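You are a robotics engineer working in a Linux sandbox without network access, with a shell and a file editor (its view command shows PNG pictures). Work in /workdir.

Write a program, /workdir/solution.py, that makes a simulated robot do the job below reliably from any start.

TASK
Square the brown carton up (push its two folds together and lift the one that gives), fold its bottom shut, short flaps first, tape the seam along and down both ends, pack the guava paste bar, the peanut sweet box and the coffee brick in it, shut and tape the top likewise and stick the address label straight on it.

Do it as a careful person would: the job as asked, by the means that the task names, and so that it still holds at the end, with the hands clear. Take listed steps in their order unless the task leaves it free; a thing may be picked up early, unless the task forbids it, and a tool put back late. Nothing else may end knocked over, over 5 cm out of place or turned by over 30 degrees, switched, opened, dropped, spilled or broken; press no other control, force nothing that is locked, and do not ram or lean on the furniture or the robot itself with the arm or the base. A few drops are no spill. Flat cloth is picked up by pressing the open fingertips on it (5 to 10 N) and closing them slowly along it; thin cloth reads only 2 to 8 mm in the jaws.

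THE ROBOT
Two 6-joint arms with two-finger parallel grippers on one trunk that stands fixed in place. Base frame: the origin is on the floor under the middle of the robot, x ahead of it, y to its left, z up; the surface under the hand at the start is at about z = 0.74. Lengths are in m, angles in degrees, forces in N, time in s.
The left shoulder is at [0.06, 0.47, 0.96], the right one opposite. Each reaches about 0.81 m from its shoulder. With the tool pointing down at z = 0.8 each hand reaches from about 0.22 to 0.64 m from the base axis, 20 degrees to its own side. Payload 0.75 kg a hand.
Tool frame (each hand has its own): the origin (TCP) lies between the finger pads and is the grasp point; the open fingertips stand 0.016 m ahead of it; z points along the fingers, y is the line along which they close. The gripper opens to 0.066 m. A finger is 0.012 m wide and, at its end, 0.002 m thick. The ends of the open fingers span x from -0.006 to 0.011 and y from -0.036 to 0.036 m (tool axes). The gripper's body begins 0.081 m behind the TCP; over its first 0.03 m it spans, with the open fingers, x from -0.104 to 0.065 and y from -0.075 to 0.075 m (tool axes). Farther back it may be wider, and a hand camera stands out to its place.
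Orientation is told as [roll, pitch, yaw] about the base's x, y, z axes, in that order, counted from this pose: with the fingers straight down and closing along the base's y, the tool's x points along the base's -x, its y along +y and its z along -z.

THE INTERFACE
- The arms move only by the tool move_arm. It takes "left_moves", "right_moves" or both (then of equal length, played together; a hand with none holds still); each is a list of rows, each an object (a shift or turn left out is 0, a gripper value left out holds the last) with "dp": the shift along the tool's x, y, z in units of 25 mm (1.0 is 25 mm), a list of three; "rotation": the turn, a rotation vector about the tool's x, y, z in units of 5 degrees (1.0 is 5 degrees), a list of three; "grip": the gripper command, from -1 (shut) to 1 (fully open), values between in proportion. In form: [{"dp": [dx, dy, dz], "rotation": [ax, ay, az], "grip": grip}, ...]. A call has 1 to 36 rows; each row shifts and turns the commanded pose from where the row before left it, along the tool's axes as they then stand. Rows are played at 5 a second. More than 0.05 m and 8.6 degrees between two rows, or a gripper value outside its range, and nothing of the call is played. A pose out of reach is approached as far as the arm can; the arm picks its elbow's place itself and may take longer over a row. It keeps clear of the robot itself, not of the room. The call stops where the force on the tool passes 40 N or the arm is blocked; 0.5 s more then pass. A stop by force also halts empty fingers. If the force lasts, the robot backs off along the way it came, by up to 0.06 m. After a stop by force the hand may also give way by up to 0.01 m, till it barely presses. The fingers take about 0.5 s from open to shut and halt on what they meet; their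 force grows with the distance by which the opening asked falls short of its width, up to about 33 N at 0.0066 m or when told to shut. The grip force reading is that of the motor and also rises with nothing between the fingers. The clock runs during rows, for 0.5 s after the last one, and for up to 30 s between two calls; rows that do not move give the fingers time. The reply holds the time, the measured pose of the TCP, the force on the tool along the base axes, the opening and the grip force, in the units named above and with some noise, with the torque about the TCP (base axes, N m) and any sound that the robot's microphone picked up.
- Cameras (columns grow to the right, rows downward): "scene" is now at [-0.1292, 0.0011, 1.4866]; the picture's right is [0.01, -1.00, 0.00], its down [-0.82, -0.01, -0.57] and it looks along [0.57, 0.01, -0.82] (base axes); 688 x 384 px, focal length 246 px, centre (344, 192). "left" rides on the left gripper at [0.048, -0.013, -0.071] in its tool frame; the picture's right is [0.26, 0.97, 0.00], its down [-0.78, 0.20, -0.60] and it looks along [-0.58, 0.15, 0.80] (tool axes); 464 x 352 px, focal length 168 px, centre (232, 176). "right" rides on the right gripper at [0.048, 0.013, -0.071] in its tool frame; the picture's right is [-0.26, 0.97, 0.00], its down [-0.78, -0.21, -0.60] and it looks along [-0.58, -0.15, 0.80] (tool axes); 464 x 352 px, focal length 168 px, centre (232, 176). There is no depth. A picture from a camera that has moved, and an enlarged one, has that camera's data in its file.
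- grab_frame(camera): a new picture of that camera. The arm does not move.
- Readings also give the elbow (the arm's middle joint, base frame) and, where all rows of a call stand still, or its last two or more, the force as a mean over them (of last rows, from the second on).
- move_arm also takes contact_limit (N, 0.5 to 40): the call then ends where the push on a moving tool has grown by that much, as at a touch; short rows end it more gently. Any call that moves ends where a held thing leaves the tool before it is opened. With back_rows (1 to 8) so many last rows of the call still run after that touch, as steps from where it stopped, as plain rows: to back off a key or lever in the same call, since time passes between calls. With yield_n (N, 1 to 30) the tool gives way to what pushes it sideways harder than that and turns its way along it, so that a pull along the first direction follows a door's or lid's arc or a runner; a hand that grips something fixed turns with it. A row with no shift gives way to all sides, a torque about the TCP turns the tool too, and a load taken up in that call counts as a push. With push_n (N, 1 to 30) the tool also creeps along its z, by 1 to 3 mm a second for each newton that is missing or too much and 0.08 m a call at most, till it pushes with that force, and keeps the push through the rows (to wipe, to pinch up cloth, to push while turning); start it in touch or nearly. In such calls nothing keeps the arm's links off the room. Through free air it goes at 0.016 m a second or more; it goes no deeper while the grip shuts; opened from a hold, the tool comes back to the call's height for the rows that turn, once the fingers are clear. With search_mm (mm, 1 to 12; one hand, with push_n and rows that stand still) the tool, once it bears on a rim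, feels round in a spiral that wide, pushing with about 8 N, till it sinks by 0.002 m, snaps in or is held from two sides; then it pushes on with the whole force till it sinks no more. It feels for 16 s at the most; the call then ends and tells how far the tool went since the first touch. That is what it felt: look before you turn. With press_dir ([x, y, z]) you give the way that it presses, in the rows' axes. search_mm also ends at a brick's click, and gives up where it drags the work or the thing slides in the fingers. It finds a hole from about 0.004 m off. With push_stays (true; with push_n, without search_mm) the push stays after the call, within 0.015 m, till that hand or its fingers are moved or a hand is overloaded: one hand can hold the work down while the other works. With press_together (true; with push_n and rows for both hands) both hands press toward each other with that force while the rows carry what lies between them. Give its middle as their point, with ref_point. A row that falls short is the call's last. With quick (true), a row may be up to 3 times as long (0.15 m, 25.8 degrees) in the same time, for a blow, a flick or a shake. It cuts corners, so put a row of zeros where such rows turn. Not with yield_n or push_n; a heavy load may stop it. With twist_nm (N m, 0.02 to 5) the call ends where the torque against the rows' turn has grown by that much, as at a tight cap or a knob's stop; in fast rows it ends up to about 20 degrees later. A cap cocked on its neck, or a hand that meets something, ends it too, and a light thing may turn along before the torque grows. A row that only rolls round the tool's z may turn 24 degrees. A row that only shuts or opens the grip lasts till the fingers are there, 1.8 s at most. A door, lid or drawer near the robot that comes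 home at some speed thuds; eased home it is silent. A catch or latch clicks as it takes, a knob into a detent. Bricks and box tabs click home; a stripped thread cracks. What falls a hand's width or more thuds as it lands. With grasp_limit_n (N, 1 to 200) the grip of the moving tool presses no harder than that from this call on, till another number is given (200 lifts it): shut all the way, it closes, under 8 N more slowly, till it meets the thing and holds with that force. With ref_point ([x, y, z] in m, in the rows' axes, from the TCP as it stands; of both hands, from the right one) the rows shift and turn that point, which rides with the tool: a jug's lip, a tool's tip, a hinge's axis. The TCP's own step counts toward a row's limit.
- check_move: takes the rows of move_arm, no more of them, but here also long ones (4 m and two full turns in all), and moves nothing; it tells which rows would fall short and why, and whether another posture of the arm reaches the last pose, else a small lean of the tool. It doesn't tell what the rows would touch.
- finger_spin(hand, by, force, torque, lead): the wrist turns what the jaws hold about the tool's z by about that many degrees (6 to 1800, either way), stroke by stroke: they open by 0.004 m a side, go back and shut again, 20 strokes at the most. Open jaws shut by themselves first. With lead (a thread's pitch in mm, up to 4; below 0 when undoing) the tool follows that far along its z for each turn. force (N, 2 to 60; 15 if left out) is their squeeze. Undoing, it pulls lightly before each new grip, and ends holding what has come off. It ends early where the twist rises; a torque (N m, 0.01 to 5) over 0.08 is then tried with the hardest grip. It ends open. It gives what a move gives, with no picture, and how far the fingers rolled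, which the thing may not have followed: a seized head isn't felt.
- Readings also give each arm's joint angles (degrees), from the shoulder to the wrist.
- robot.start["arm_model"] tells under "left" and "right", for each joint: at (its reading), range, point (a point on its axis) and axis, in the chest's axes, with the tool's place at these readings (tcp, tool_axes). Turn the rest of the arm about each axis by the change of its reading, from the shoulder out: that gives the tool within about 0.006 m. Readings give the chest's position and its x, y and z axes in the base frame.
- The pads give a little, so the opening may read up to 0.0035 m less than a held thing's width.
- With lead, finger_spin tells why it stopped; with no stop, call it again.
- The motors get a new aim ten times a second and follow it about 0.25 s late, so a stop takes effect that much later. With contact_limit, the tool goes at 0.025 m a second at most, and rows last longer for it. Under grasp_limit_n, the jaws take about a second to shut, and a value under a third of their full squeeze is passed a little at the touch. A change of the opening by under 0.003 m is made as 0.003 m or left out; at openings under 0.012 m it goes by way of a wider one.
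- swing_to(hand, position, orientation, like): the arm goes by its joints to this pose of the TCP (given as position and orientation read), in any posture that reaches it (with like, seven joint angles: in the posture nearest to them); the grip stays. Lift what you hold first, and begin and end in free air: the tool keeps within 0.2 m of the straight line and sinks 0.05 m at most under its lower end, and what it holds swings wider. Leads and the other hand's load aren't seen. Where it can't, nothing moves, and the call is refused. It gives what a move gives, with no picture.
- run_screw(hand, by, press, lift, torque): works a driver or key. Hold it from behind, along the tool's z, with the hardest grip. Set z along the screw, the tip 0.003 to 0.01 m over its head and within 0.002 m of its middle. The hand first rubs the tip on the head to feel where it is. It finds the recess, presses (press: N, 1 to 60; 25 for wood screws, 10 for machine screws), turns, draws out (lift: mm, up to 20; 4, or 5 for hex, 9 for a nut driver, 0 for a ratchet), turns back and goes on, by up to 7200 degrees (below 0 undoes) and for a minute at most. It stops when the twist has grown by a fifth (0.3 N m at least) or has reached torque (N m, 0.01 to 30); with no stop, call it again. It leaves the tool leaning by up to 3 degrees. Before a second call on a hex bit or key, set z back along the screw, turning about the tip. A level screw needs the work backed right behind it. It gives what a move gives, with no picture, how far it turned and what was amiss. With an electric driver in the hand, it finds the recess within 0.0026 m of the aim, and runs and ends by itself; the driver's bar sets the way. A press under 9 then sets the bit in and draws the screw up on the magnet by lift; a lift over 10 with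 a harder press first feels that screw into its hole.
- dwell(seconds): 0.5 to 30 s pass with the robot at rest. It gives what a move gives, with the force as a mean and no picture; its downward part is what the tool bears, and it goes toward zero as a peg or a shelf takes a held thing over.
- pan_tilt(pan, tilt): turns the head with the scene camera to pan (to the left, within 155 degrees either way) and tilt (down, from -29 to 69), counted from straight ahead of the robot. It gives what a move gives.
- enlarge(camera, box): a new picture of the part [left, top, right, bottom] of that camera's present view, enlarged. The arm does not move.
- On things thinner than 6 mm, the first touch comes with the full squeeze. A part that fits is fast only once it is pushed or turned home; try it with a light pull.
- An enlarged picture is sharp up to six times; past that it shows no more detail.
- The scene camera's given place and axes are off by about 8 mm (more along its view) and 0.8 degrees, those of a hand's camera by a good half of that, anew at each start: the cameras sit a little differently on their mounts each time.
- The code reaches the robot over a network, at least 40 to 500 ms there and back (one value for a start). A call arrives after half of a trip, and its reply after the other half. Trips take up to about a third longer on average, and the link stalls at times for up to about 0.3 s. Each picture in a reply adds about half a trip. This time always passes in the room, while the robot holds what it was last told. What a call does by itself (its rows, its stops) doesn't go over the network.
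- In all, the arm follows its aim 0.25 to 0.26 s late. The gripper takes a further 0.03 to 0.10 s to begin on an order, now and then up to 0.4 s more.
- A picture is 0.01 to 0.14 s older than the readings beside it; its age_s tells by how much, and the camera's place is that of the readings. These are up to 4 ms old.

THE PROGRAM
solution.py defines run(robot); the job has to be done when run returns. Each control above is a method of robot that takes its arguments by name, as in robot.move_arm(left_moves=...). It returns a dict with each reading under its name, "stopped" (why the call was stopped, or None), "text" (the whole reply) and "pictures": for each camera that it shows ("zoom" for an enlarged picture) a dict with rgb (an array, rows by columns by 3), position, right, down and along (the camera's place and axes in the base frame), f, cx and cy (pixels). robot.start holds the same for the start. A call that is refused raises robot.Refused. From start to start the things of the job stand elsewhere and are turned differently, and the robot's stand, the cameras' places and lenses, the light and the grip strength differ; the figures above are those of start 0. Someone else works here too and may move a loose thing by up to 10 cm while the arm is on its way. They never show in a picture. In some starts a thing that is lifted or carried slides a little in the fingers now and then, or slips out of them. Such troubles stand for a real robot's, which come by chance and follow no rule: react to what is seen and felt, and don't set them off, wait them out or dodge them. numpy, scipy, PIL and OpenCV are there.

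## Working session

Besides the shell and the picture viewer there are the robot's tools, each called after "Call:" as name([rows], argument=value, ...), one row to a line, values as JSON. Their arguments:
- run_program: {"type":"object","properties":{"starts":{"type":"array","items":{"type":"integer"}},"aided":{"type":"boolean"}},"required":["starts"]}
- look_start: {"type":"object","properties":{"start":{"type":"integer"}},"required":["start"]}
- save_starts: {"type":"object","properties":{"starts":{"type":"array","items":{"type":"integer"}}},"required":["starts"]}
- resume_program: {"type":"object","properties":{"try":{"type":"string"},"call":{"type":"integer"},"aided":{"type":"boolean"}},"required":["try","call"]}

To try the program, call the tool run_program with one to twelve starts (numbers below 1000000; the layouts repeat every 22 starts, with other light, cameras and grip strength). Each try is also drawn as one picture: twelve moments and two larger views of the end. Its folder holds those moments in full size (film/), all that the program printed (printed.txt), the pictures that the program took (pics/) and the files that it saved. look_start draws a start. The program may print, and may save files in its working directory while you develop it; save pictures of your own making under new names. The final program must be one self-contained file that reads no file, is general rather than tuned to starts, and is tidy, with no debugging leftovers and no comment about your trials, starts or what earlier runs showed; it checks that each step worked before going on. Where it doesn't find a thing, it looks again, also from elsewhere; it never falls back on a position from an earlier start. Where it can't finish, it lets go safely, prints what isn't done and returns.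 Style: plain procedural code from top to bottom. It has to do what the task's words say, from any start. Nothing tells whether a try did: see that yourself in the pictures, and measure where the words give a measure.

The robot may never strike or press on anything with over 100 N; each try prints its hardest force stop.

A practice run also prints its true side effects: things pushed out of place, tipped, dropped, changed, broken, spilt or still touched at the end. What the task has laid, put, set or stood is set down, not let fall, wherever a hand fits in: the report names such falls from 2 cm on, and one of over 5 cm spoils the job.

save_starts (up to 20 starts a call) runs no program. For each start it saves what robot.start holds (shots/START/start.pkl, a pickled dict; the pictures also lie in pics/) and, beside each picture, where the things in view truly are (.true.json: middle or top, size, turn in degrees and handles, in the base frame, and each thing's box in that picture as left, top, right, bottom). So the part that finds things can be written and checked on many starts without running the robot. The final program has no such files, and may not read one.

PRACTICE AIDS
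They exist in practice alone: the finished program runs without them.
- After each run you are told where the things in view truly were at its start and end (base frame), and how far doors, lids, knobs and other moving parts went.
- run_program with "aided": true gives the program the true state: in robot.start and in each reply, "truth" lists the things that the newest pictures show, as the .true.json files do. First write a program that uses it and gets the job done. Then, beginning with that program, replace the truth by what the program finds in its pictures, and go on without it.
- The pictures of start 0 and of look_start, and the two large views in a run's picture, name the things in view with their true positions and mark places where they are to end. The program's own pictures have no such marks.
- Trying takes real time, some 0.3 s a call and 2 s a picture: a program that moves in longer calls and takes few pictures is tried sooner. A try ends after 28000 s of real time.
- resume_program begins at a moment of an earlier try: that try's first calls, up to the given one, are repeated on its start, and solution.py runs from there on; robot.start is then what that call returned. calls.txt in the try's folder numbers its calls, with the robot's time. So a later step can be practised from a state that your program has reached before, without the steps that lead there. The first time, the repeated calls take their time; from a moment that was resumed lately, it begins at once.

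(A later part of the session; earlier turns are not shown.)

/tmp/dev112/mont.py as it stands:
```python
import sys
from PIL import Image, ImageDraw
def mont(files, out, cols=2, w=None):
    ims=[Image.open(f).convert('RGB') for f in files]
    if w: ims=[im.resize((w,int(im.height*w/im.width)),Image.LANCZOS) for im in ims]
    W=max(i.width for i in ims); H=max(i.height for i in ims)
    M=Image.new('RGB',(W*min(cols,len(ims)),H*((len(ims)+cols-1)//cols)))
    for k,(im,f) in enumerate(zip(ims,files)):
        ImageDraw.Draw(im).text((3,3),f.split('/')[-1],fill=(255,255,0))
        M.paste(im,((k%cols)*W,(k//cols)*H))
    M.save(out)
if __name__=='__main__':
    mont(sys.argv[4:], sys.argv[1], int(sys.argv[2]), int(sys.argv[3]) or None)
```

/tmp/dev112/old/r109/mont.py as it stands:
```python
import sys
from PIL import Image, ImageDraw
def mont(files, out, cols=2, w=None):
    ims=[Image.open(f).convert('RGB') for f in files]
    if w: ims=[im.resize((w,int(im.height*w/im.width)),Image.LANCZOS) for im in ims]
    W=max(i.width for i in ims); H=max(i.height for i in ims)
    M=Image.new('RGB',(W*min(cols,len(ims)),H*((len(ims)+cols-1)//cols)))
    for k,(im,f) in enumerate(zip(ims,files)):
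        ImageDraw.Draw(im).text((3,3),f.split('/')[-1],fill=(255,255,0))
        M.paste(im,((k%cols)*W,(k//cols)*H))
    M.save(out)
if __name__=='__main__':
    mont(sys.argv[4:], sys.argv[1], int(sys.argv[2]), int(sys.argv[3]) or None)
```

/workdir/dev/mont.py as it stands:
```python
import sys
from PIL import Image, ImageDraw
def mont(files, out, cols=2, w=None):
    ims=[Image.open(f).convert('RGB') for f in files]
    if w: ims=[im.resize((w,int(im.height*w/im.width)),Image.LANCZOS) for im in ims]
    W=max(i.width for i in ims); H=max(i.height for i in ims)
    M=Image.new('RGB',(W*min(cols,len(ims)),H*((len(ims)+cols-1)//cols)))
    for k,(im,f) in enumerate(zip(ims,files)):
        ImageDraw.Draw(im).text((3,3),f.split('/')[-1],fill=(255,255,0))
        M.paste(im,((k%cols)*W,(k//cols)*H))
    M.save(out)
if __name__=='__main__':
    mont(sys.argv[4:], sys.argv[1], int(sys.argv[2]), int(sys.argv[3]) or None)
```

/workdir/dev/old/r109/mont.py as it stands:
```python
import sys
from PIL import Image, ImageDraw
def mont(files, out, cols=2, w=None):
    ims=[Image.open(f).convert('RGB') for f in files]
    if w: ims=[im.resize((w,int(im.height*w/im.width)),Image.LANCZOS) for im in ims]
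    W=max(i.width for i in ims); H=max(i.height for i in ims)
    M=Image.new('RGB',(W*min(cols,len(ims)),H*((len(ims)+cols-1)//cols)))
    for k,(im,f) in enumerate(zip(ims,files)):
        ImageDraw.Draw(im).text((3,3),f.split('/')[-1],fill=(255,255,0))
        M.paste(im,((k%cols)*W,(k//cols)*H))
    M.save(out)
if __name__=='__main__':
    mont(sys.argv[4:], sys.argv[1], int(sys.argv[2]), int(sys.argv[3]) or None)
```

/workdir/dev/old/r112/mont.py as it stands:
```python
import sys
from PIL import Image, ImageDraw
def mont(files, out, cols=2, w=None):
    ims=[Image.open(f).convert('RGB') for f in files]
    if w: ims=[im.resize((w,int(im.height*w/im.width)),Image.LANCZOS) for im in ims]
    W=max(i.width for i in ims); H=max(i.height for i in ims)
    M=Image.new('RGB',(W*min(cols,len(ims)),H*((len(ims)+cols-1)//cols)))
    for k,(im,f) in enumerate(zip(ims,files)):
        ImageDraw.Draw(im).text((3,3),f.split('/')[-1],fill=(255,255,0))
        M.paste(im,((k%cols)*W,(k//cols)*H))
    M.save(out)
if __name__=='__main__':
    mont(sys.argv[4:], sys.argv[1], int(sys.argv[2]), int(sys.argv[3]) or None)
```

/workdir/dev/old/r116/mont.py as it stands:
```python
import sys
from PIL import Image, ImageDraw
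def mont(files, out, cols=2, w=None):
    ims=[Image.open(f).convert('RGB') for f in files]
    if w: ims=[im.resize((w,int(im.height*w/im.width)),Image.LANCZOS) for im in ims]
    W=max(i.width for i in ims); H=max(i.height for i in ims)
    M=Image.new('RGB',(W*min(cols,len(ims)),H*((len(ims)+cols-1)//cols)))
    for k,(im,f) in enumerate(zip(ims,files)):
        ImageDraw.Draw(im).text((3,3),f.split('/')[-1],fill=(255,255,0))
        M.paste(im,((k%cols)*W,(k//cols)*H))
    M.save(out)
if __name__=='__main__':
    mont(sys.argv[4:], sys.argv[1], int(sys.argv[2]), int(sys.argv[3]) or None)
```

Call:
run_program(starts=[1001,1002,1003,1004,1005,1006,1007,1008,1009,1010,1011])

```text
start 1001: the program ran to its end; ended at 1093 s after 751 calls; force stops 1, the hardest at 40 N; side effects: none; picture: runs/138_start1001/film.png
truly, at the start (base frame, m): guava paste bar middle [0.347, 0.32, 0.759], turned -57.0 degrees; brown carton inside top [0.394, 0.102, 0.828], turned -99.0 degrees; peanut sweet box middle [0.452, 0.329, 0.759], turned 97.0 degrees; coffee brick middle [0.564, 0.356, 0.761], turned -80.0 degrees; address label middle [0.635, -0.432, 0.815], turned -101.0 degrees; brown carton left bottom flap middle [0.355, 0.144, 0.749], turned to 0.0 degrees (shut 90.0, open 0.0); brown carton back bottom flap middle [0.318, -0.058, 0.752], turned to 0.0 degrees (shut 90.0, open 0.0); brown carton back wall middle [0.411, -0.073, 0.752], turned to 178.0 degrees (shut 90.0, open 0.0); brown carton front bottom flap middle [0.346, 0.11, 0.742], turned to 0.0 degrees (shut 90.0, open 0.0); brown carton left wall middle [0.444, 0.129, 0.749], turned to 2.0 degrees (shut 90.0, open 0.0); brown carton back top flap middle [0.503, -0.089,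 0.752], turned to 0.0 degrees (shut 90.0, open 0.0); brown carton left top flap middle [0.533, 0.114, 0.749], turned to 0.0 degrees (shut 90.0, open 0.0); brown carton front top flap middle [0.531, 0.079, 0.742], turned to 0.0 degrees (shut 90.0, open 0.0); red tape gun middle [0.427, -0.281, 0.769], turned 2.0 degrees; leaflet middle [0.723, 0.114, 0.873], turned -89.0 degrees
truly, at the end (base frame, m): brown carton middle [0.468, 0.037, 0.792], turned -23.0 degrees; guava paste bar middle [0.518, -0.053, 0.766], turned -111.0 degrees; brown carton inside top [0.434, -0.043, 0.748], turned -23.0 degrees; peanut sweet box middle [0.363, 0.011, 0.766], turned 67.0 degrees; coffee brick middle [0.44, -0.025, 0.764], turned 69.0 degrees; address label middle [0.42, -0.08, 0.846], turned -112.0 degrees; red tape gun middle [0.43, -0.279, 0.769], turned 1.0 degrees; label feeder middle [0.661, -0.437, 0.777], turned -101.0 degrees
truly, parts that move: brown carton left bottom flap turns from 90 (shut) to 0 (open) degrees: 0 at the start, -0.1 to 143.9 on the way, 89.7 at the end; brown carton back bottom flap turns from 90 (shut) to 0 (open) degrees: 0 at the start, 0 to 90.3 on the way, 90 at the end; brown carton back wall turns from 90 (shut) to 0 (open) degrees: 178 at the start, 45 to 178 on the way, 89.7 at the end; brown carton front bottom flap turns from 90 (shut) to 0 (open) degrees: 0 at the start, 0 to 90.3 on the way, 90 at the end; brown carton left wall turns from 90 (shut) to 0 (open) degrees: 2 at the start, 2 to 135 on the way, 90.3 at the end; brown carton back top flap turns from 90 (shut) to 0 (open) degrees: 0 at the start, -1.4 to 90.3 on the way, 90.1 at the end; brown carton left top flap turns from 90 (shut) to 0 (open) degrees: 0 at the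 start, -0.3 to 129.5 on the way, 89.9 at the end; brown carton front top flap turns from 90 (shut) to 0 (open) degrees: 0 at the start, -1.4 to 90.3 on the way, 90.2 at the end
The carton is packed, taped and labelled.

start 1002: the program ran to its end; ended at 1206 s after 666 calls; force stops 1, the hardest at 42 N; side effects: none; picture: runs/138_start1002/film.png
truly, at the start (base frame, m): guava paste bar middle [0.324, 0.396, 0.759], turned -70.0 degrees; brown carton inside top [0.422, 0.143, 0.828], turned -115.0 degrees; peanut sweet box middle [0.518, 0.358, 0.759], turned -118.0 degrees; coffee brick middle [0.649, 0.38, 0.761], turned 68.0 degrees; address label middle [0.481, -0.452, 0.815], turned -85.0 degrees; brown carton back wall middle [0.39, -0.03, 0.752], turned to 178.0 degrees (shut 90.0, open 0.0); brown carton back bottom flap middle [0.305, 0.01, 0.752], turned to 0.0 degrees (shut 90.0, open 0.0); brown carton back top flap middle [0.476, -0.07, 0.752], turned to 0.0 degrees (shut 90.0, open 0.0); brown carton front bottom flap middle [0.377, 0.164, 0.742], turned to 0.0 degrees (shut 90.0, open 0.0); brown carton left wall middle [0.477, 0.156, 0.749], turned to 2.0 degrees (shut 90.0, open 0.0); brown carton left bottom flap middle [0.395, 0.194, 0.749], turned to 0.0 degrees (shut 90.0, open 0.0); brown carton front top flap middle [0.547, 0.084, 0.742], turned to 0.0 degrees (shut 90.0, open 0.0); brown carton left top flap middle [0.558, 0.118, 0.749], turned to 0.0 degrees (shut 90.0, open 0.0); red tape gun middle [0.517, -0.26, 0.769], turned 1.0 degrees; leaflet middle [0.72, 0.053, 0.873], turned -96.0 degrees
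truly, at the end (base frame, m): brown carton middle [0.466, 0.042, 0.792], turned -23.0 degrees; guava paste bar middle [0.52, -0.061, 0.766], turned -113.0 degrees; brown carton inside top [0.433, -0.038, 0.748], turned -23.0 degrees; peanut sweet box middle [0.357, 0.005, 0.766], turned -108.0 degrees; coffee brick middle [0.437, -0.022, 0.764], turned 68.0 degrees; address label middle [0.417, -0.073, 0.845], turned -112.0 degrees; label feeder middle [0.507, -0.45, 0.777], turned -85.0 degrees
truly, parts that move: brown carton back wall turns from 90 (shut) to 0 (open) degrees: 178 at the start, 45 to 178 on the way, 90.6 at the end; brown carton back bottom flap turns from 90 (shut) to 0 (open) degrees: 0 at the start, -0.1 to 90.4 on the way, 90 at the end; brown carton back top flap turns from 90 (shut) to 0 (open) degrees: 0 at the start, -2.3 to 90.3 on the way, 90.2 at the end; brown carton front bottom flap turns from 90 (shut) to 0 (open) degrees: 0 at the start, -0.5 to 90.4 on the way, 90 at the end; brown carton left wall turns from 90 (shut) to 0 (open) degrees: 2 at the start, 2 to 135 on the way, 89.4 at the end; brown carton left bottom flap turns from 90 (shut) to 0 (open) degrees: 0 at the start, 0 to 144.3 on the way, 89.7 at the end; brown carton front top flap turns from 90 (shut) to 0 (open) degrees: 0 at the start, -1.5 to 90.3 on the way, 90.2 at the end; brown carton left top flap turns from 90 (shut) to 0 (open) degrees: 0 at the start, 0 to 128 on the way, 89.9 at the end
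The carton is packed, taped and labelled.

start 1003: the program ran to its end; ended at 1215 s after 642 calls; force stops 1, the hardest at 40 N; side effects: none; picture: runs/138_start1003/film.png
truly, at the start (base frame, m): guava paste bar middle [0.297, 0.402, 0.759], turned 87.0 degrees; brown carton inside top [0.405, 0.11, 0.828], turned -90.0 degrees; peanut sweet box middle [0.451, 0.366, 0.759], turned -149.0 degrees; coffee brick middle [0.603, 0.367, 0.761], turned -43.0 degrees; address label middle [0.525, -0.43, 0.815], turned -90.0 degrees; brown carton back bottom flap middle [0.356, -0.06, 0.752], turned to 0.0 degrees (shut 90.0, open 0.0); brown carton left bottom flap middle [0.36, 0.145, 0.749], turned to 0.0 degrees (shut 90.0, open 0.0); brown carton front bottom flap middle [0.356, 0.11, 0.742], turned to 0.0 degrees (shut 90.0, open 0.0); brown carton back wall middle [0.45, -0.06, 0.752], turned to 178.0 degrees (shut 90.0, open 0.0); brown carton left wall middle [0.45, 0.145, 0.749], turned to 2.0 degrees (shut 90.0, open 0.0); brown carton left top flap middle [0.54, 0.145, 0.749], turned to 0.0 degrees (shut 90.0, open 0.0); brown carton back top flap middle [0.544, -0.06, 0.752], turned to 0.0 degrees (shut 90.0, open 0.0); brown carton front top flap middle [0.544, 0.11, 0.742], turned to 0.0 degrees (shut 90.0, open 0.0); red tape gun middle [0.449, -0.276, 0.769], turned 2.0 degrees
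truly, at the end (base frame, m): brown carton middle [0.46, 0.041, 0.792], turned -23.0 degrees; guava paste bar middle [0.512, -0.061, 0.766], turned 66.0 degrees; brown carton inside top [0.426, -0.039, 0.748], turned -23.0 degrees; peanut sweet box middle [0.354, 0.007, 0.766], turned 63.0 degrees; coffee brick middle [0.431, -0.027, 0.764], turned 67.0 degrees; address label middle [0.412, -0.069, 0.845], turned -113.0 degrees; label feeder middle [0.551, -0.43, 0.777], turned -90.0 degrees; red tape gun middle [0.458, -0.278, 0.769], turned 1.0 degrees
truly, parts that move: brown carton back bottom flap turns from 90 (shut) to 0 (open) degrees: 0 at the start, 0 to 90.4 on the way, 90 at the end; brown carton left bottom flap turns from 90 (shut) to 0 (open) degrees: 0 at the start, -0.5 to 143.6 on the way, 89.7 at the end; brown carton front bottom flap turns from 90 (shut) to 0 (open) degrees: 0 at the start, 0 to 90.3 on the way, 90 at the end; brown carton back wall turns from 90 (shut) to 0 (open) degrees: 178 at the start, 45 to 178 on the way, 89.7 at the end; brown carton left wall turns from 90 (shut) to 0 (open) degrees: 2 at the start, 2 to 135 on the way, 90.3 at the end; brown carton left top flap turns from 90 (shut) to 0 (open) degrees: 0 at the start, -0.5 to 128.1 on the way, 89.9 at the end; brown carton back top flap turns from 90 (shut) to 0 (open) degrees: 0 at the start, -1.1 to 90.3 on the way, 90.2 at the end; brown carton front top flap turns from 90 (shut) to 0 (open) degrees: 0 at the start, -0.7 to 90.3 on the way, 90.2 at the end
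The carton is packed, taped and labelled.

start 1004: the program ran to its end; ended at 1031 s after 540 calls; force stops 0; side effects: none; picture: runs/138_start1004/film.png
truly, at the start (base frame, m): guava paste bar middle [0.367, 0.407, 0.759], turned 110.0 degrees; brown carton inside top [0.426, 0.087, 0.828], turned -97.0 degrees; peanut sweet box middle [0.501, 0.428, 0.759], turned 81.0 degrees; coffee brick middle [0.641, 0.323, 0.761], turned -129.0 degrees; address label middle [0.456, -0.474, 0.815], turned -66.0 degrees; brown carton left bottom flap middle [0.385, 0.128, 0.749], turned to 0.0 degrees (shut 90.0, open 0.0); brown carton back bottom flap middle [0.357, -0.075, 0.752], turned to 0.0 degrees (shut 90.0, open 0.0); brown carton left wall middle [0.475, 0.117, 0.749], turned to 2.0 degrees (shut 90.0, open 0.0); brown carton front bottom flap middle [0.377, 0.093, 0.742], turned to 0.0 degrees (shut 90.0, open 0.0); brown carton back wall middle [0.45, -0.087, 0.752], turned to 178.0 degrees (shut 90.0, open 0.0); brown carton left top flap middle [0.564, 0.106, 0.749], turned to 0.0 degrees (shut 90.0, open 0.0); brown carton front top flap middle [0.564, 0.07, 0.742], turned to 0.0 degrees (shut 90.0, open 0.0); brown carton back top flap middle [0.543, -0.098, 0.752], turned to 0.0 degrees (shut 90.0, open 0.0)
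truly, at the end (base frame, m): brown carton middle [0.404, -0.134, 0.876], turned -24.0 degrees; guava paste bar middle [0.367, 0.407, 0.759], turned 110.0 degrees; brown carton inside top [0.44, -0.055, 0.921], turned -24.0 degrees; peanut sweet box middle [0.501, 0.428, 0.759], turned 81.0 degrees; coffee brick middle [0.641, 0.323, 0.761], turned -129.0 degrees; address label middle [0.456, -0.474, 0.815], turned -66.0 degrees; label feeder middle [0.48, -0.464, 0.777], turned -66.0 degrees
truly, parts that move: brown carton left bottom flap turns from 90 (shut) to 0 (open) degrees: 0 at the start, 0 to 144 on the way, 92.2 at the end; brown carton back bottom flap turns from 90 (shut) to 0 (open) degrees: 0 at the start, -0.1 to 90.5 on the way, 90.4 at the end; brown carton left wall turns from 90 (shut) to 0 (open) degrees: 2 at the start, 2 to 135 on the way, 90.3 at the end; brown carton front bottom flap turns from 90 (shut) to 0 (open) degrees: 0 at the start, 0 to 90.4 on the way, 90.2 at the end; brown carton back wall turns from 90 (shut) to 0 (open) degrees: 178 at the start, 45 to 178 on the way, 89.7 at the end; brown carton left top flap turns from 90 (shut) to 0 (open) degrees: 0 at the start, 0 to 0 on the way, -0 at the end; brown carton front top flap turns from 90 (shut) to 0 (open) degrees: 0 at the start, -0.4 to 3.2 on the way, 1.6 at the end; brown carton back top flap turns from 90 (shut) to 0 (open) degrees: 0 at the start, -3.3 to 0.7 on the way, 0.4 at the end
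Stopped, because the tape is not all along the seam and down both ends. Not done: taping the bottom, turning the carton over, packing the guava paste bar, packing the peanut sweet box, packing the coffee brick, folding the top short flaps, folding the top long flaps, taping the top, laying the label on, pressing the label down.

start 1005: the program ran to its end; ended at 926 s after 615 calls; force stops 0; side effects: none; picture: runs/138_start1005/film.png
truly, at the start (base frame, m): brown carton middle [0.45, 0.11, 0.742], turned -90.0 degrees; guava paste bar middle [0.323, 0.377, 0.759], turned 45.0 degrees; brown carton inside top [0.405, 0.11, 0.828], turned -90.0 degrees; peanut sweet box middle [0.44, 0.335, 0.759], turned -94.0 degrees; coffee brick middle [0.635, 0.339, 0.761], turned -147.0 degrees; address label middle [0.525, -0.43, 0.815], turned -90.0 degrees; brown carton back bottom flap middle [0.356, -0.06, 0.752], turned to 0.0 degrees (shut 90.0, open 0.0); brown carton front bottom flap middle [0.356, 0.11, 0.742], turned to 0.0 degrees (shut 90.0, open 0.0); brown carton back wall middle [0.45, -0.06, 0.752], turned to 178.0 degrees (shut 90.0, open 0.0); brown carton left bottom flap middle [0.36, 0.145, 0.749], turned to 0.0 degrees (shut 90.0, open 0.0); brown carton left wall middle [0.45, 0.145, 0.749], turned to 2.0 degrees (shut 90.0, open 0.0); brown carton back top flap middle [0.544, -0.06, 0.752], turned to 0.0 degrees (shut 90.0, open 0.0); brown carton left top flap middle [0.54, 0.145, 0.749], turned to 0.0 degrees (shut 90.0, open 0.0); brown carton front top flap middle [0.544, 0.11, 0.742], turned to 0.0 degrees (shut 90.0, open 0.0); red tape gun middle [0.449, -0.276, 0.769], turned 2.0 degrees
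truly, at the end (base frame, m): brown carton middle [0.47, 0.042, 0.792], turned -23.0 degrees; guava paste bar middle [0.517, -0.058, 0.766], turned -107.0 degrees; brown carton inside top [0.435, -0.037, 0.748], turned -23.0 degrees; peanut sweet box middle [0.36, 0.007, 0.766], turned 66.0 degrees; coffee brick middle [0.44, -0.025, 0.764], turned -113.0 degrees; address label middle [0.424, -0.072, 0.845], turned -113.0 degrees; label feeder middle [0.551, -0.43, 0.777], turned -90.0 degrees; red tape gun middle [0.45, -0.277, 0.769], turned 1.0 degrees
truly, parts that move: brown carton back bottom flap turns from 90 (shut) to 0 (open) degrees: 0 at the start, 0 to 90.4 on the way, 90 at the end; brown carton front bottom flap turns from 90 (shut) to 0 (open) degrees: 0 at the start, 0 to 90.3 on the way, 90 at the end; brown carton back wall turns from 90 (shut) to 0 (open) degrees: 178 at the start, 45 to 178 on the way, 89.4 at the end; brown carton left bottom flap turns from 90 (shut) to 0 (open) degrees: 0 at the start, 0 to 143.4 on the way, 89.7 at the end; brown carton left wall turns from 90 (shut) to 0 (open) degrees: 2 at the start, 2 to 135 on the way, 90.6 at the end; brown carton back top flap turns from 90 (shut) to 0 (open) degrees: 0 at the start, -1.1 to 90.3 on the way, 90.2 at the end; brown carton left top flap turns from 90 (shut) to 0 (open) degrees: 0 at the start, -0.1 to 129.1 on the way, 89.9 at the end; brown carton front top flap turns from 90 (shut) to 0 (open) degrees: 0 at the start, -1.5 to 90.3 on the way, 90.2 at the end
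The carton is packed, taped and labelled.

start 1006: the program ran to its end; ended at 1008 s after 622 calls; force stops 0; side effects: none; picture: runs/138_start1006/film.png
truly, at the start (base frame, m): brown carton middle [0.439, 0.136, 0.742], turned -76.0 degrees; guava paste bar middle [0.328, 0.4, 0.759], turned 175.0 degrees; brown carton inside top [0.396, 0.125, 0.828], turned -76.0 degrees; peanut sweet box middle [0.47, 0.376, 0.759], turned -97.0 degrees; coffee brick middle [0.618, 0.403, 0.761], turned -21.0 degrees; address label middle [0.487, -0.432, 0.815], turned -88.0 degrees; brown carton back bottom flap middle [0.39, -0.051, 0.752], turned to 0.0 degrees (shut 90.0, open 0.0); brown carton back wall middle [0.481, -0.028, 0.752], turned to 178.0 degrees (shut 90.0, open 0.0); brown carton front bottom flap middle [0.348, 0.113, 0.742], turned to 0.0 degrees (shut 90.0, open 0.0); brown carton left bottom flap middle [0.343, 0.148, 0.749], turned to 0.0 degrees (shut 90.0, open 0.0); brown carton left wall middle [0.43, 0.17, 0.749], turned to 2.0 degrees (shut 90.0, open 0.0); brown carton back top flap middle [0.572, -0.005, 0.752], turned to 0.0 degrees (shut 90.0, open 0.0); brown carton front top flap middle [0.53, 0.16, 0.742], turned to 0.0 degrees (shut 90.0, open 0.0); brown carton left top flap middle [0.517, 0.193, 0.749], turned to 0.0 degrees (shut 90.0, open 0.0); red tape gun middle [0.519, -0.255, 0.769], turned 5.0 degrees
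truly, at the end (base frame, m): brown carton middle [0.476, 0.046, 0.792], turned -24.0 degrees; guava paste bar middle [0.527, -0.049, 0.766], turned -113.0 degrees; brown carton inside top [0.441, -0.034, 0.748], turned -24.0 degrees; peanut sweet box middle [0.373, 0.006, 0.766], turned 70.0 degrees; coffee brick middle [0.45, -0.02, 0.764], turned 67.0 degrees; address label middle [0.423, -0.068, 0.845], turned -114.0 degrees; label feeder middle [0.513, -0.431, 0.777], turned -88.0 degrees
truly, parts that move: brown carton back bottom flap turns from 90 (shut) to 0 (open) degrees: 0 at the start, 0 to 90.4 on the way, 90 at the end; brown carton back wall turns from 90 (shut) to 0 (open) degrees: 178 at the start, 45 to 178 on the way, 90.3 at the end; brown carton front bottom flap turns from 90 (shut) to 0 (open) degrees: 0 at the start, -0.2 to 90.3 on the way, 90 at the end; brown carton left bottom flap turns from 90 (shut) to 0 (open) degrees: 0 at the start, 0 to 144 on the way, 89.7 at the end; brown carton left wall turns from 90 (shut) to 0 (open) degrees: 2 at the start, 2 to 135 on the way, 89.8 at the end; brown carton back top flap turns from 90 (shut) to 0 (open) degrees: 0 at the start, -1.6 to 90.3 on the way, 90.1 at the end; brown carton front top flap turns from 90 (shut) to 0 (open) degrees: 0 at the start, -1.5 to 90.3 on the way, 90.2 at the end; brown carton left top flap turns from 90 (shut) to 0 (open) degrees: 0 at the start, 0 to 128.1 on the way, 89.9 at the end
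The carton is packed, taped and labelled.

start 1007: the program ran to its end; ended at 934 s after 650 calls; force stops 0; side effects: none; picture: runs/138_start1007/film.png
truly, at the start (base frame, m): brown carton middle [0.442, 0.033, 0.742], turned -77.0 degrees; guava paste bar middle [0.387, 0.344, 0.759], turned -101.0 degrees; brown carton inside top [0.399, 0.023, 0.828], turned -77.0 degrees; peanut sweet box middle [0.527, 0.366, 0.759], turned -174.0 degrees; coffee brick middle [0.678, 0.248, 0.761], turned 118.0 degrees; address label middle [0.654, -0.488, 0.815], turned -122.0 degrees; brown carton left wall middle [0.434, 0.068, 0.749], turned to 2.0 degrees (shut 90.0, open 0.0); brown carton left bottom flap middle [0.347, 0.047, 0.749], turned to 0.0 degrees (shut 90.0, open 0.0); brown carton left top flap middle [0.522, 0.088, 0.749], turned to 0.0 degrees (shut 90.0, open 0.0); brown carton front bottom flap middle [0.351, 0.012, 0.742], turned to 0.0 degrees (shut 90.0, open 0.0); brown carton front top flap middle [0.534, 0.055, 0.742], turned to 0.0 degrees (shut 90.0, open 0.0); brown carton back bottom flap middle [0.39, -0.153, 0.752], turned to 0.0 degrees (shut 90.0, open 0.0); brown carton back wall middle [0.481, -0.132, 0.752], turned to 178.0 degrees (shut 90.0, open 0.0); brown carton back top flap middle [0.572, -0.111, 0.752], turned to 0.0 degrees (shut 90.0, open 0.0)
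truly, at the end (base frame, m): brown carton middle [0.467, 0.035, 0.792], turned -24.0 degrees; guava paste bar middle [0.515, -0.067, 0.766], turned -113.0 degrees; brown carton inside top [0.432, -0.044, 0.748], turned -24.0 degrees; peanut sweet box middle [0.357, 0.0, 0.766], turned -113.0 degrees; coffee brick middle [0.437, -0.03, 0.764], turned -113.0 degrees; address label middle [0.418, -0.081, 0.845], turned -113.0 degrees; label feeder middle [0.676, -0.502, 0.777], turned -122.0 degrees; red tape gun middle [0.54, -0.297, 0.769], turned -7.0 degrees
truly, parts that move: brown carton left wall turns from 90 (shut) to 0 (open) degrees: 2 at the start, 2 to 135 on the way, 89.6 at the end; brown carton left bottom flap turns from 90 (shut) to 0 (open) degrees: 0 at the start, 0 to 144 on the way, 89.7 at the end; brown carton left top flap turns from 90 (shut) to 0 (open) degrees: 0 at the start, 0 to 129.2 on the way, 89.9 at the end; brown carton front bottom flap turns from 90 (shut) to 0 (open) degrees: 0 at the start, 0 to 90.3 on the way, 90 at the end; brown carton front top flap turns from 90 (shut) to 0 (open) degrees: 0 at the start, -1.4 to 90.3 on the way, 90.2 at the end; brown carton back bottom flap turns from 90 (shut) to 0 (open) degrees: 0 at the start, 0 to 90.4 on the way, 90 at the end; brown carton back wall turns from 90 (shut) to 0 (open) degrees: 178 at the start, 45 to 178 on the way, 90.4 at the end; brown carton back top flap turns from 90 (shut) to 0 (open) degrees: 0 at the start, -1.3 to 90.3 on the way, 90.2 at the end
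The carton is packed, taped and labelled.

start 1008: the program ran to its end; ended at 1142 s after 641 calls; force stops 0; side effects: none; picture: runs/138_start1008/film.png
truly, at the start (base frame, m): guava paste bar middle [0.41, 0.29, 0.759], turned -177.0 degrees; brown carton inside top [0.379, 0.059, 0.828], turned -92.0 degrees; peanut sweet box middle [0.601, 0.38, 0.759], turned 136.0 degrees; coffee brick middle [0.697, 0.156, 0.761], turned -80.0 degrees; address label middle [0.548, -0.488, 0.815], turned -121.0 degrees; brown carton left bottom flap middle [0.335, 0.096, 0.749], turned to 0.0 degrees (shut 90.0, open 0.0); brown carton left wall middle [0.425, 0.093, 0.749], turned to 2.0 degrees (shut 90.0, open 0.0); brown carton front bottom flap middle [0.33, 0.061, 0.742], turned to 0.0 degrees (shut 90.0, open 0.0); brown carton back bottom flap middle [0.324, -0.109, 0.752], turned to 0.0 degrees (shut 90.0, open 0.0); brown carton left top flap middle [0.515, 0.089, 0.749], turned to 0.0 degrees (shut 90.0, open 0.0); brown carton back wall middle [0.417, -0.112, 0.752], turned to 178.0 degrees (shut 90.0, open 0.0); brown carton front top flap middle [0.517, 0.054, 0.742], turned to 0.0 degrees (shut 90.0, open 0.0); brown carton back top flap middle [0.511, -0.116, 0.752], turned to 0.0 degrees (shut 90.0, open 0.0)
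truly, at the end (base frame, m): brown carton middle [0.469, 0.038, 0.792], turned -23.0 degrees; guava paste bar middle [0.522, -0.064, 0.766], turned 66.0 degrees; brown carton inside top [0.435, -0.042, 0.748], turned -23.0 degrees; peanut sweet box middle [0.363, 0.004, 0.766], turned -111.0 degrees; coffee brick middle [0.446, -0.028, 0.764], turned 69.0 degrees; address label middle [0.422, -0.078, 0.845], turned -113.0 degrees; label feeder middle [0.57, -0.502, 0.777], turned -121.0 degrees; red tape gun middle [0.485, -0.312, 0.769], turned 4.0 degrees
truly, parts that move: brown carton left bottom flap turns from 90 (shut) to 0 (open) degrees: 0 at the start, 0 to 143.7 on the way, 89.7 at the end; brown carton left wall turns from 90 (shut) to 0 (open) degrees: 2 at the start, 2 to 135 on the way, 89.6 at the end; brown carton front bottom flap turns from 90 (shut) to 0 (open) degrees: 0 at the start, 0 to 90.3 on the way, 90 at the end; brown carton back bottom flap turns from 90 (shut) to 0 (open) degrees: 0 at the start, 0 to 90.3 on the way, 90 at the end; brown carton left top flap turns from 90 (shut) to 0 (open) degrees: 0 at the start, 0 to 128.1 on the way, 89.9 at the end; brown carton back wall turns from 90 (shut) to 0 (open) degrees: 178 at the start, 45 to 178 on the way, 90.4 at the end; brown carton front top flap turns from 90 (shut) to 0 (open) degrees: 0 at the start, -1.5 to 90.3 on the way, 90.2 at the end; brown carton back top flap turns from 90 (shut) to 0 (open) degrees: 0 at the start, -1.9 to 90.3 on the way, 90.1 at the end
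The carton is packed, taped and labelled.

start 1009: the program ran to its end; ended at 893 s after 609 calls; force stops 0; side effects: none; picture: runs/138_start1009/film.png
truly, at the start (base frame, m): brown carton middle [0.484, 0.077, 0.742], turned -90.0 degrees; guava paste bar middle [0.407, 0.328, 0.759], turned 85.0 degrees; brown carton inside top [0.439, 0.077, 0.828], turned -90.0 degrees; peanut sweet box middle [0.533, 0.393, 0.759], turned 80.0 degrees; coffee brick middle [0.669, 0.314, 0.761], turned 0.0 degrees; address label middle [0.608, -0.496, 0.815], turned -87.0 degrees; brown carton back bottom flap middle [0.39, -0.093, 0.752], turned to 0.0 degrees (shut 90.0, open 0.0); brown carton back wall middle [0.484, -0.093, 0.752], turned to 178.0 degrees (shut 90.0, open 0.0); brown carton left bottom flap middle [0.394, 0.112, 0.749], turned to 0.0 degrees (shut 90.0, open 0.0); brown carton left wall middle [0.484, 0.112, 0.749], turned to 2.0 degrees (shut 90.0, open 0.0); brown carton front bottom flap middle [0.39, 0.077, 0.742], turned to 0.0 degrees (shut 90.0, open 0.0); brown carton left top flap middle [0.574, 0.112, 0.749], turned to 0.0 degrees (shut 90.0, open 0.0); brown carton back top flap middle [0.578, -0.093, 0.752], turned to 0.0 degrees (shut 90.0, open 0.0); brown carton front top flap middle [0.578, 0.077, 0.742], turned to 0.0 degrees (shut 90.0, open 0.0); red tape gun middle [0.514, -0.317, 0.769], turned 12.0 degrees
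truly, at the end (base frame, m): brown carton middle [0.475, 0.039, 0.792], turned -24.0 degrees; guava paste bar middle [0.524, -0.061, 0.766], turned 68.0 degrees; brown carton inside top [0.441, -0.041, 0.748], turned -24.0 degrees; peanut sweet box middle [0.369, 0.004, 0.766], turned 69.0 degrees; coffee brick middle [0.448, -0.028, 0.764], turned 67.0 degrees; address label middle [0.431, -0.079, 0.845], turned -113.0 degrees; label feeder middle [0.634, -0.495, 0.777], turned -87.0 degrees; red tape gun middle [0.525, -0.323, 0.769], turned 5.0 degrees
truly, parts that move: brown carton back bottom flap turns from 90 (shut) to 0 (open) degrees: 0 at the start, 0 to 90.4 on the way, 90 at the end; brown carton back wall turns from 90 (shut) to 0 (open) degrees: 178 at the start, 45 to 178 on the way, 90.2 at the end; brown carton left bottom flap turns from 90 (shut) to 0 (open) degrees: 0 at the start, 0 to 143.6 on the way, 89.7 at the end; brown carton left wall turns from 90 (shut) to 0 (open) degrees: 2 at the start, 2 to 135 on the way, 89.8 at the end; brown carton front bottom flap turns from 90 (shut) to 0 (open) degrees: 0 at the start, 0 to 90.3 on the way, 90 at the end; brown carton left top flap turns from 90 (shut) to 0 (open) degrees: 0 at the start, 0 to 128 on the way, 89.9 at the end; brown carton back top flap turns from 90 (shut) to 0 (open) degrees: 0 at the start, -1 to 90.3 on the way, 90.2 at the end; brown carton front top flap turns from 90 (shut) to 0 (open) degrees: 0 at the start, -1.5 to 90.3 on the way, 90.2 at the end
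The carton is packed, taped and labelled.

start 1010: the program ran to its end; ended at 918 s after 629 calls; force stops 0; side effects: none; picture: runs/138_start1010/film.png
truly, at the start (base frame, m): guava paste bar middle [0.335, 0.335, 0.759], turned -85.0 degrees; brown carton inside top [0.405, 0.11, 0.828], turned -90.0 degrees; peanut sweet box middle [0.44, 0.335, 0.759], turned -94.0 degrees; coffee brick middle [0.554, 0.435, 0.761], turned -74.0 degrees; address label middle [0.525, -0.43, 0.815], turned -90.0 degrees; brown carton back bottom flap middle [0.356, -0.06, 0.752], turned to 0.0 degrees (shut 90.0, open 0.0); brown carton back wall middle [0.45, -0.06, 0.752], turned to 178.0 degrees (shut 90.0, open 0.0); brown carton front bottom flap middle [0.356, 0.11, 0.742], turned to 0.0 degrees (shut 90.0, open 0.0); brown carton back top flap middle [0.544, -0.06, 0.752], turned to 0.0 degrees (shut 90.0, open 0.0); brown carton left bottom flap middle [0.36, 0.145, 0.749], turned to 0.0 degrees (shut 90.0, open 0.0); brown carton left wall middle [0.45, 0.145, 0.749], turned to 2.0 degrees (shut 90.0, open 0.0); red tape gun middle [0.449, -0.276, 0.769], turned 2.0 degrees; brown carton left top flap middle [0.54, 0.145, 0.749], turned to 0.0 degrees (shut 90.0, open 0.0)
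truly, at the end (base frame, m): brown carton middle [0.473, 0.04, 0.792], turned -24.0 degrees; guava paste bar middle [0.526, -0.066, 0.766], turned -114.0 degrees; brown carton inside top [0.437, -0.039, 0.748], turned -24.0 degrees; peanut sweet box middle [0.367, 0.009, 0.766], turned 63.0 degrees; coffee brick middle [0.445, -0.024, 0.764], turned 65.0 degrees; address label middle [0.426, -0.08, 0.845], turned -114.0 degrees; label feeder middle [0.551, -0.43, 0.777], turned -90.0 degrees; red tape gun middle [0.453, -0.277, 0.769], turned 1.0 degrees
truly, parts that move: brown carton back bottom flap turns from 90 (shut) to 0 (open) degrees: 0 at the start, 0 to 90.3 on the way, 90 at the end; brown carton back wall turns from 90 (shut) to 0 (open) degrees: 178 at the start, 45 to 178 on the way, 90.2 at the end; brown carton front bottom flap turns from 90 (shut) to 0 (open) degrees: 0 at the start, -0.4 to 90.3 on the way, 90 at the end; brown carton back top flap turns from 90 (shut) to 0 (open) degrees: 0 at the start, -1.1 to 90.3 on the way, 90.1 at the end; brown carton left bottom flap turns from 90 (shut) to 0 (open) degrees: 0 at the start, 0 to 143.7 on the way, 89.7 at the end; brown carton left wall turns from 90 (shut) to 0 (open) degrees: 2 at the start, 2 to 135 on the way, 89.8 at the end; brown carton left top flap turns from 90 (shut) to 0 (open) degrees: 0 at the start, 0 to 128 on the way, 89.9 at the end; brown carton front top flap turns from 90 (shut) to 0 (open) degrees: 0 at the start, -1.5 to 90.3 on the way, 90.2 at the end
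The carton is packed, taped and labelled.

start 1011: the program ran to its end; ended at 1058 s after 670 calls; force stops 0; side effects: none; picture: runs/138_start1011/film.png
truly, at the start (base frame, m): guava paste bar middle [0.394, 0.377, 0.759], turned -115.0 degrees; brown carton inside top [0.455, 0.06, 0.828], turned -90.0 degrees; peanut sweet box middle [0.613, 0.382, 0.759], turned 148.0 degrees; coffee brick middle [0.683, 0.232, 0.761], turned -99.0 degrees; address label middle [0.575, -0.48, 0.815], turned -90.0 degrees; brown carton back bottom flap middle [0.406, -0.11, 0.752], turned to 0.0 degrees (shut 90.0, open 0.0); brown carton front bottom flap middle [0.406, 0.06, 0.742], turned to 0.0 degrees (shut 90.0, open 0.0); brown carton left bottom flap middle [0.41, 0.095, 0.749], turned to 0.0 degrees (shut 90.0, open 0.0); brown carton back wall middle [0.5, -0.11, 0.752], turned to 178.0 degrees (shut 90.0, open 0.0); brown carton left wall middle [0.5, 0.095, 0.749], turned to 2.0 degrees (shut 90.0, open 0.0); brown carton back top flap middle [0.594, -0.11, 0.752], turned to 0.0 degrees (shut 90.0, open 0.0); brown carton front top flap middle [0.594, 0.06, 0.742], turned to 0.0 degrees (shut 90.0, open 0.0); brown carton left top flap middle [0.59, 0.095, 0.749], turned to 0.0 degrees (shut 90.0, open 0.0); red tape gun middle [0.499, -0.326, 0.769], turned 2.0 degrees
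truly, at the end (base frame, m): brown carton middle [0.475, 0.044, 0.792], turned -25.0 degrees; guava paste bar middle [0.522, -0.059, 0.766], turned 71.0 degrees; brown carton inside top [0.438, -0.035, 0.748], turned -25.0 degrees; peanut sweet box middle [0.366, 0.009, 0.766], turned -113.0 degrees; coffee brick middle [0.447, -0.023, 0.764], turned 65.0 degrees; address label middle [0.43, -0.075, 0.845], turned -114.0 degrees; label feeder middle [0.601, -0.48, 0.777], turned -90.0 degrees; red tape gun middle [0.504, -0.329, 0.769], turned 0.0 degrees
truly, parts that move: brown carton back bottom flap turns from 90 (shut) to 0 (open) degrees: 0 at the start, 0 to 90.4 on the way, 90 at the end; brown carton front bottom flap turns from 90 (shut) to 0 (open) degrees: 0 at the start, -0.7 to 90.3 on the way, 90 at the end; brown carton left bottom flap turns from 90 (shut) to 0 (open) degrees: 0 at the start, 0 to 142.2 on the way, 89.7 at the end; brown carton back wall turns from 90 (shut) to 0 (open) degrees: 178 at the start, 45 to 178 on the way, 90.3 at the end; brown carton left wall turns from 90 (shut) to 0 (open) degrees: 2 at the start, 2 to 135 on the way, 89.7 at the end; brown carton back top flap turns from 90 (shut) to 0 (open) degrees: 0 at the start, -2.1 to 90.3 on the way, 90.1 at the end; brown carton front top flap turns from 90 (shut) to 0 (open) degrees: 0 at the start, -1.2 to 90.3 on the way, 90.2 at the end; brown carton left top flap turns from 90 (shut) to 0 (open) degrees: 0 at the start, 0 to 128 on the way, 89.9 at the end
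The carton is packed, taped and labelled.
```

```bash
cd /workdir/dev; ls ../runs/138_start1004/pics | wc -l; ls ../runs/138_start1004/pics | grep png | tail -30; grep -n -i "enlarge\|grab" ../runs/138_start1004/calls.txt | tail -24 | cut -c1-150; head -5 ../runs/138_start1004/calls.txt | cut -c1-200
```

```text
274
452_zoom.png
453_zoom.png
454_scene.png
455_zoom.png
456_zoom.png
459_zoom.png
465_zoom.png
469_zoom.png
473_zoom.png
474_zoom.png
475_right.png
476_zoom.png
503_zoom.png
504_zoom.png
505_zoom.png
506_scene.png
507_zoom.png
508_zoom.png
511_zoom.png
517_zoom.png
521_zoom.png
525_zoom.png
526_zoom.png
527_right.png
528_zoom.png
585_scene.png
586_zoom.png
587_zoom.png
588_zoom.png
589_zoom.png
419:419 793.3 s enlarge
423:423 805.8 s enlarge
427:427 812.9 s enlarge
428:428 813.5 s enlarge
429:429 814.2 s grab_frame
430:430 814.8 s enlarge
455:455 870.5 s enlarge
456:456 871.1 s enlarge
457:457 871.8 s enlarge
458:458 872.4 s grab_frame
459:459 873.1 s enlarge
460:460 873.8 s enlarge
463:463 879.1 s enlarge
469:469 890.2 s enlarge
473:473 902.6 s enlarge
477:477 909.6 s enlarge
478:478 910.2 s enlarge
479:479 910.9 s grab_frame
480:480 911.5 s enlarge
535:535 1027.8 s grab_frame
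536:536 1028.5 s enlarge
537:537 1029.2 s enlarge
538:538 1029.9 s enlarge
539:539 1030.6 s enlarge
1 1.3 s pan_tilt
2 3.2 s swing_to
3 5.7 s swing_to
4 6.1 s grab_frame
5 6.7 s grab_frame
```

View /workdir/runs/138_start1004/film.png

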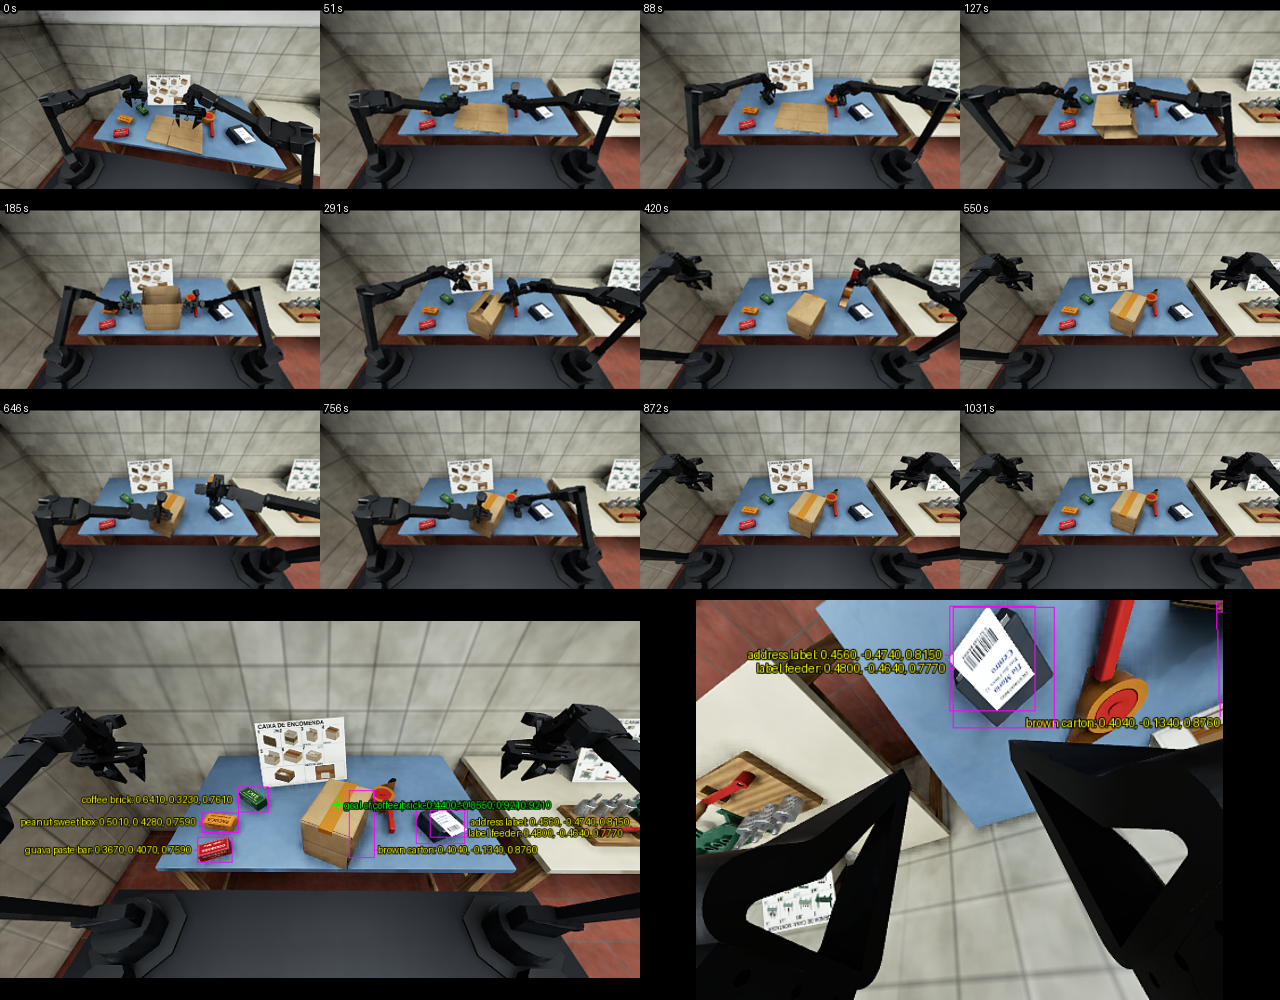

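```bash
cd /workdir/dev; P=../runs/138_start1004/pics; ls $P | grep png | tr '\n' ' ' | cut -c1-3000 | fold -w 200 | tail -9; awk '{print $1,$2,$4}' ../runs/138_start1004/calls.txt | sed -n 195,540p | awk '{printf "%s ", ($3=="enlarge"?"E":$3=="grab_frame"?"G":$3=="move_arm"?"m":$3=="swing_to"?"s":"d") ($3=="grab_frame"?"("$1","$2")":"")}' | fold -w 200; python3 mont.py /tmp/m.png 2 688 $P/589_zoom.png $P/588_zoom.png $P/505_zoom.png $P/526_zoom.png
```

```text
32_zoom.png 033_zoom.png 037_zoom.png 038_zoom.png 042_zoom.png 043_zoom.png 048_scene.png 049_zoom.png 050_zoom.png 051_scene.png 052_zoom.png 053_zoom.png 054_scene.png 055_zoom.png 056_zoom.png 057
_scene.png 058_zoom.png 059_zoom.png 060_scene.png 061_zoom.png 062_zoom.png 067_zoom.png 107_scene.png 108_zoom.png 109_zoom.png 110_scene.png 111_zoom.png 112_zoom.png 117_zoom.png 128_zoom.png 129_
zoom.png 134_zoom.png 149_zoom.png 154_zoom.png 166_zoom.png 171_zoom.png 190_zoom.png 191_scene.png 192_zoom.png 193_zoom.png 196_zoom.png 203_zoom.png 207_zoom.png 212_zoom.png 213_zoom.png 214_righ
t.png 215_zoom.png 243_zoom.png 244_scene.png 245_zoom.png 246_zoom.png 249_zoom.png 255_zoom.png 260_zoom.png 264_zoom.png 265_zoom.png 266_right.png 267_zoom.png 326_scene.png 327_zoom.png 328_zoom.
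png 329_zoom.png 330_zoom.png 331_zoom.png 335_zoom.png 345_zoom.png 347_zoom.png 348_zoom.png 349_scene.png 350_zoom.png 351_zoom.png 354_zoom.png 360_zoom.png 364_zoom.png 369_zoom.png 370_zoom.png 
371_right.png 372_zoom.png 400_zoom.png 401_zoom.png 402_zoom.png 403_scene.png 404_zoom.png 405_zoom.png 408_zoom.png 414_zoom.png 418_zoom.png 423_zoom.png 424_zoom.png 425_right.png 426_zoom.png 45
1_zoom.png 452_zoom.png 453_zoom.png 454_scene.png 455_zoom.png 456_zoom.png 459_zoom.png 465_zoom.png 469_zoom.png 473_zoom.png 474_zoom.png 475_right.png 476_zoom.png 503_zoom.png 504_zoom.png 505_z
oom.png 506_scene.png 507_zoom.png 508_zoom.png 511_zoom.png 517_zoom.png 521_zoom.png 525_zoom.png 526_zoom.png 527_right.png 528_zoom.png 585_scene.png 586_zoom.png 587_zoom.png 588_zoom.png 589_zoo
m.png 
m m m m m m m m m s m m s E G(209,395.4) E E s m E m m m m m E m s m E m m m E E G(230,433.9) E m m m m m m m m m m m m m m m s m m m m m m m m m m m m m m m m m m m m m m m m m m m m m m m m m m s m 
m s G(286,550.0) E E E E E s s m E m m m m m s m m s E E E G(308,581.1) E E s m E m m m m m E m s m E m m m E E G(329,619.9) E m m m m m m m m m m m m m m m m m m m m s s m m s E E E G(359,680.1) E E 
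s m E m m m m m E m s m E m m m E E G(380,718.8) E m m m m m m m m m m m m m m m m m m m s m m s E E E G(408,775.5) E E s m E m m m m m E m s m E m m m E E G(429,814.2) E m m m m m m m m m m m m m m m
 m m m m m s m m s E E E G(458,872.4) E E s m E m m m m m E m s m E m m m E E G(479,910.9) E m m m m m m m m m m m m m m m s m m m m m m m m m m m m m m m m m m m m m m m m m m m m m m m m m m s m m s
 G(535,1027.8) E E E E 
```

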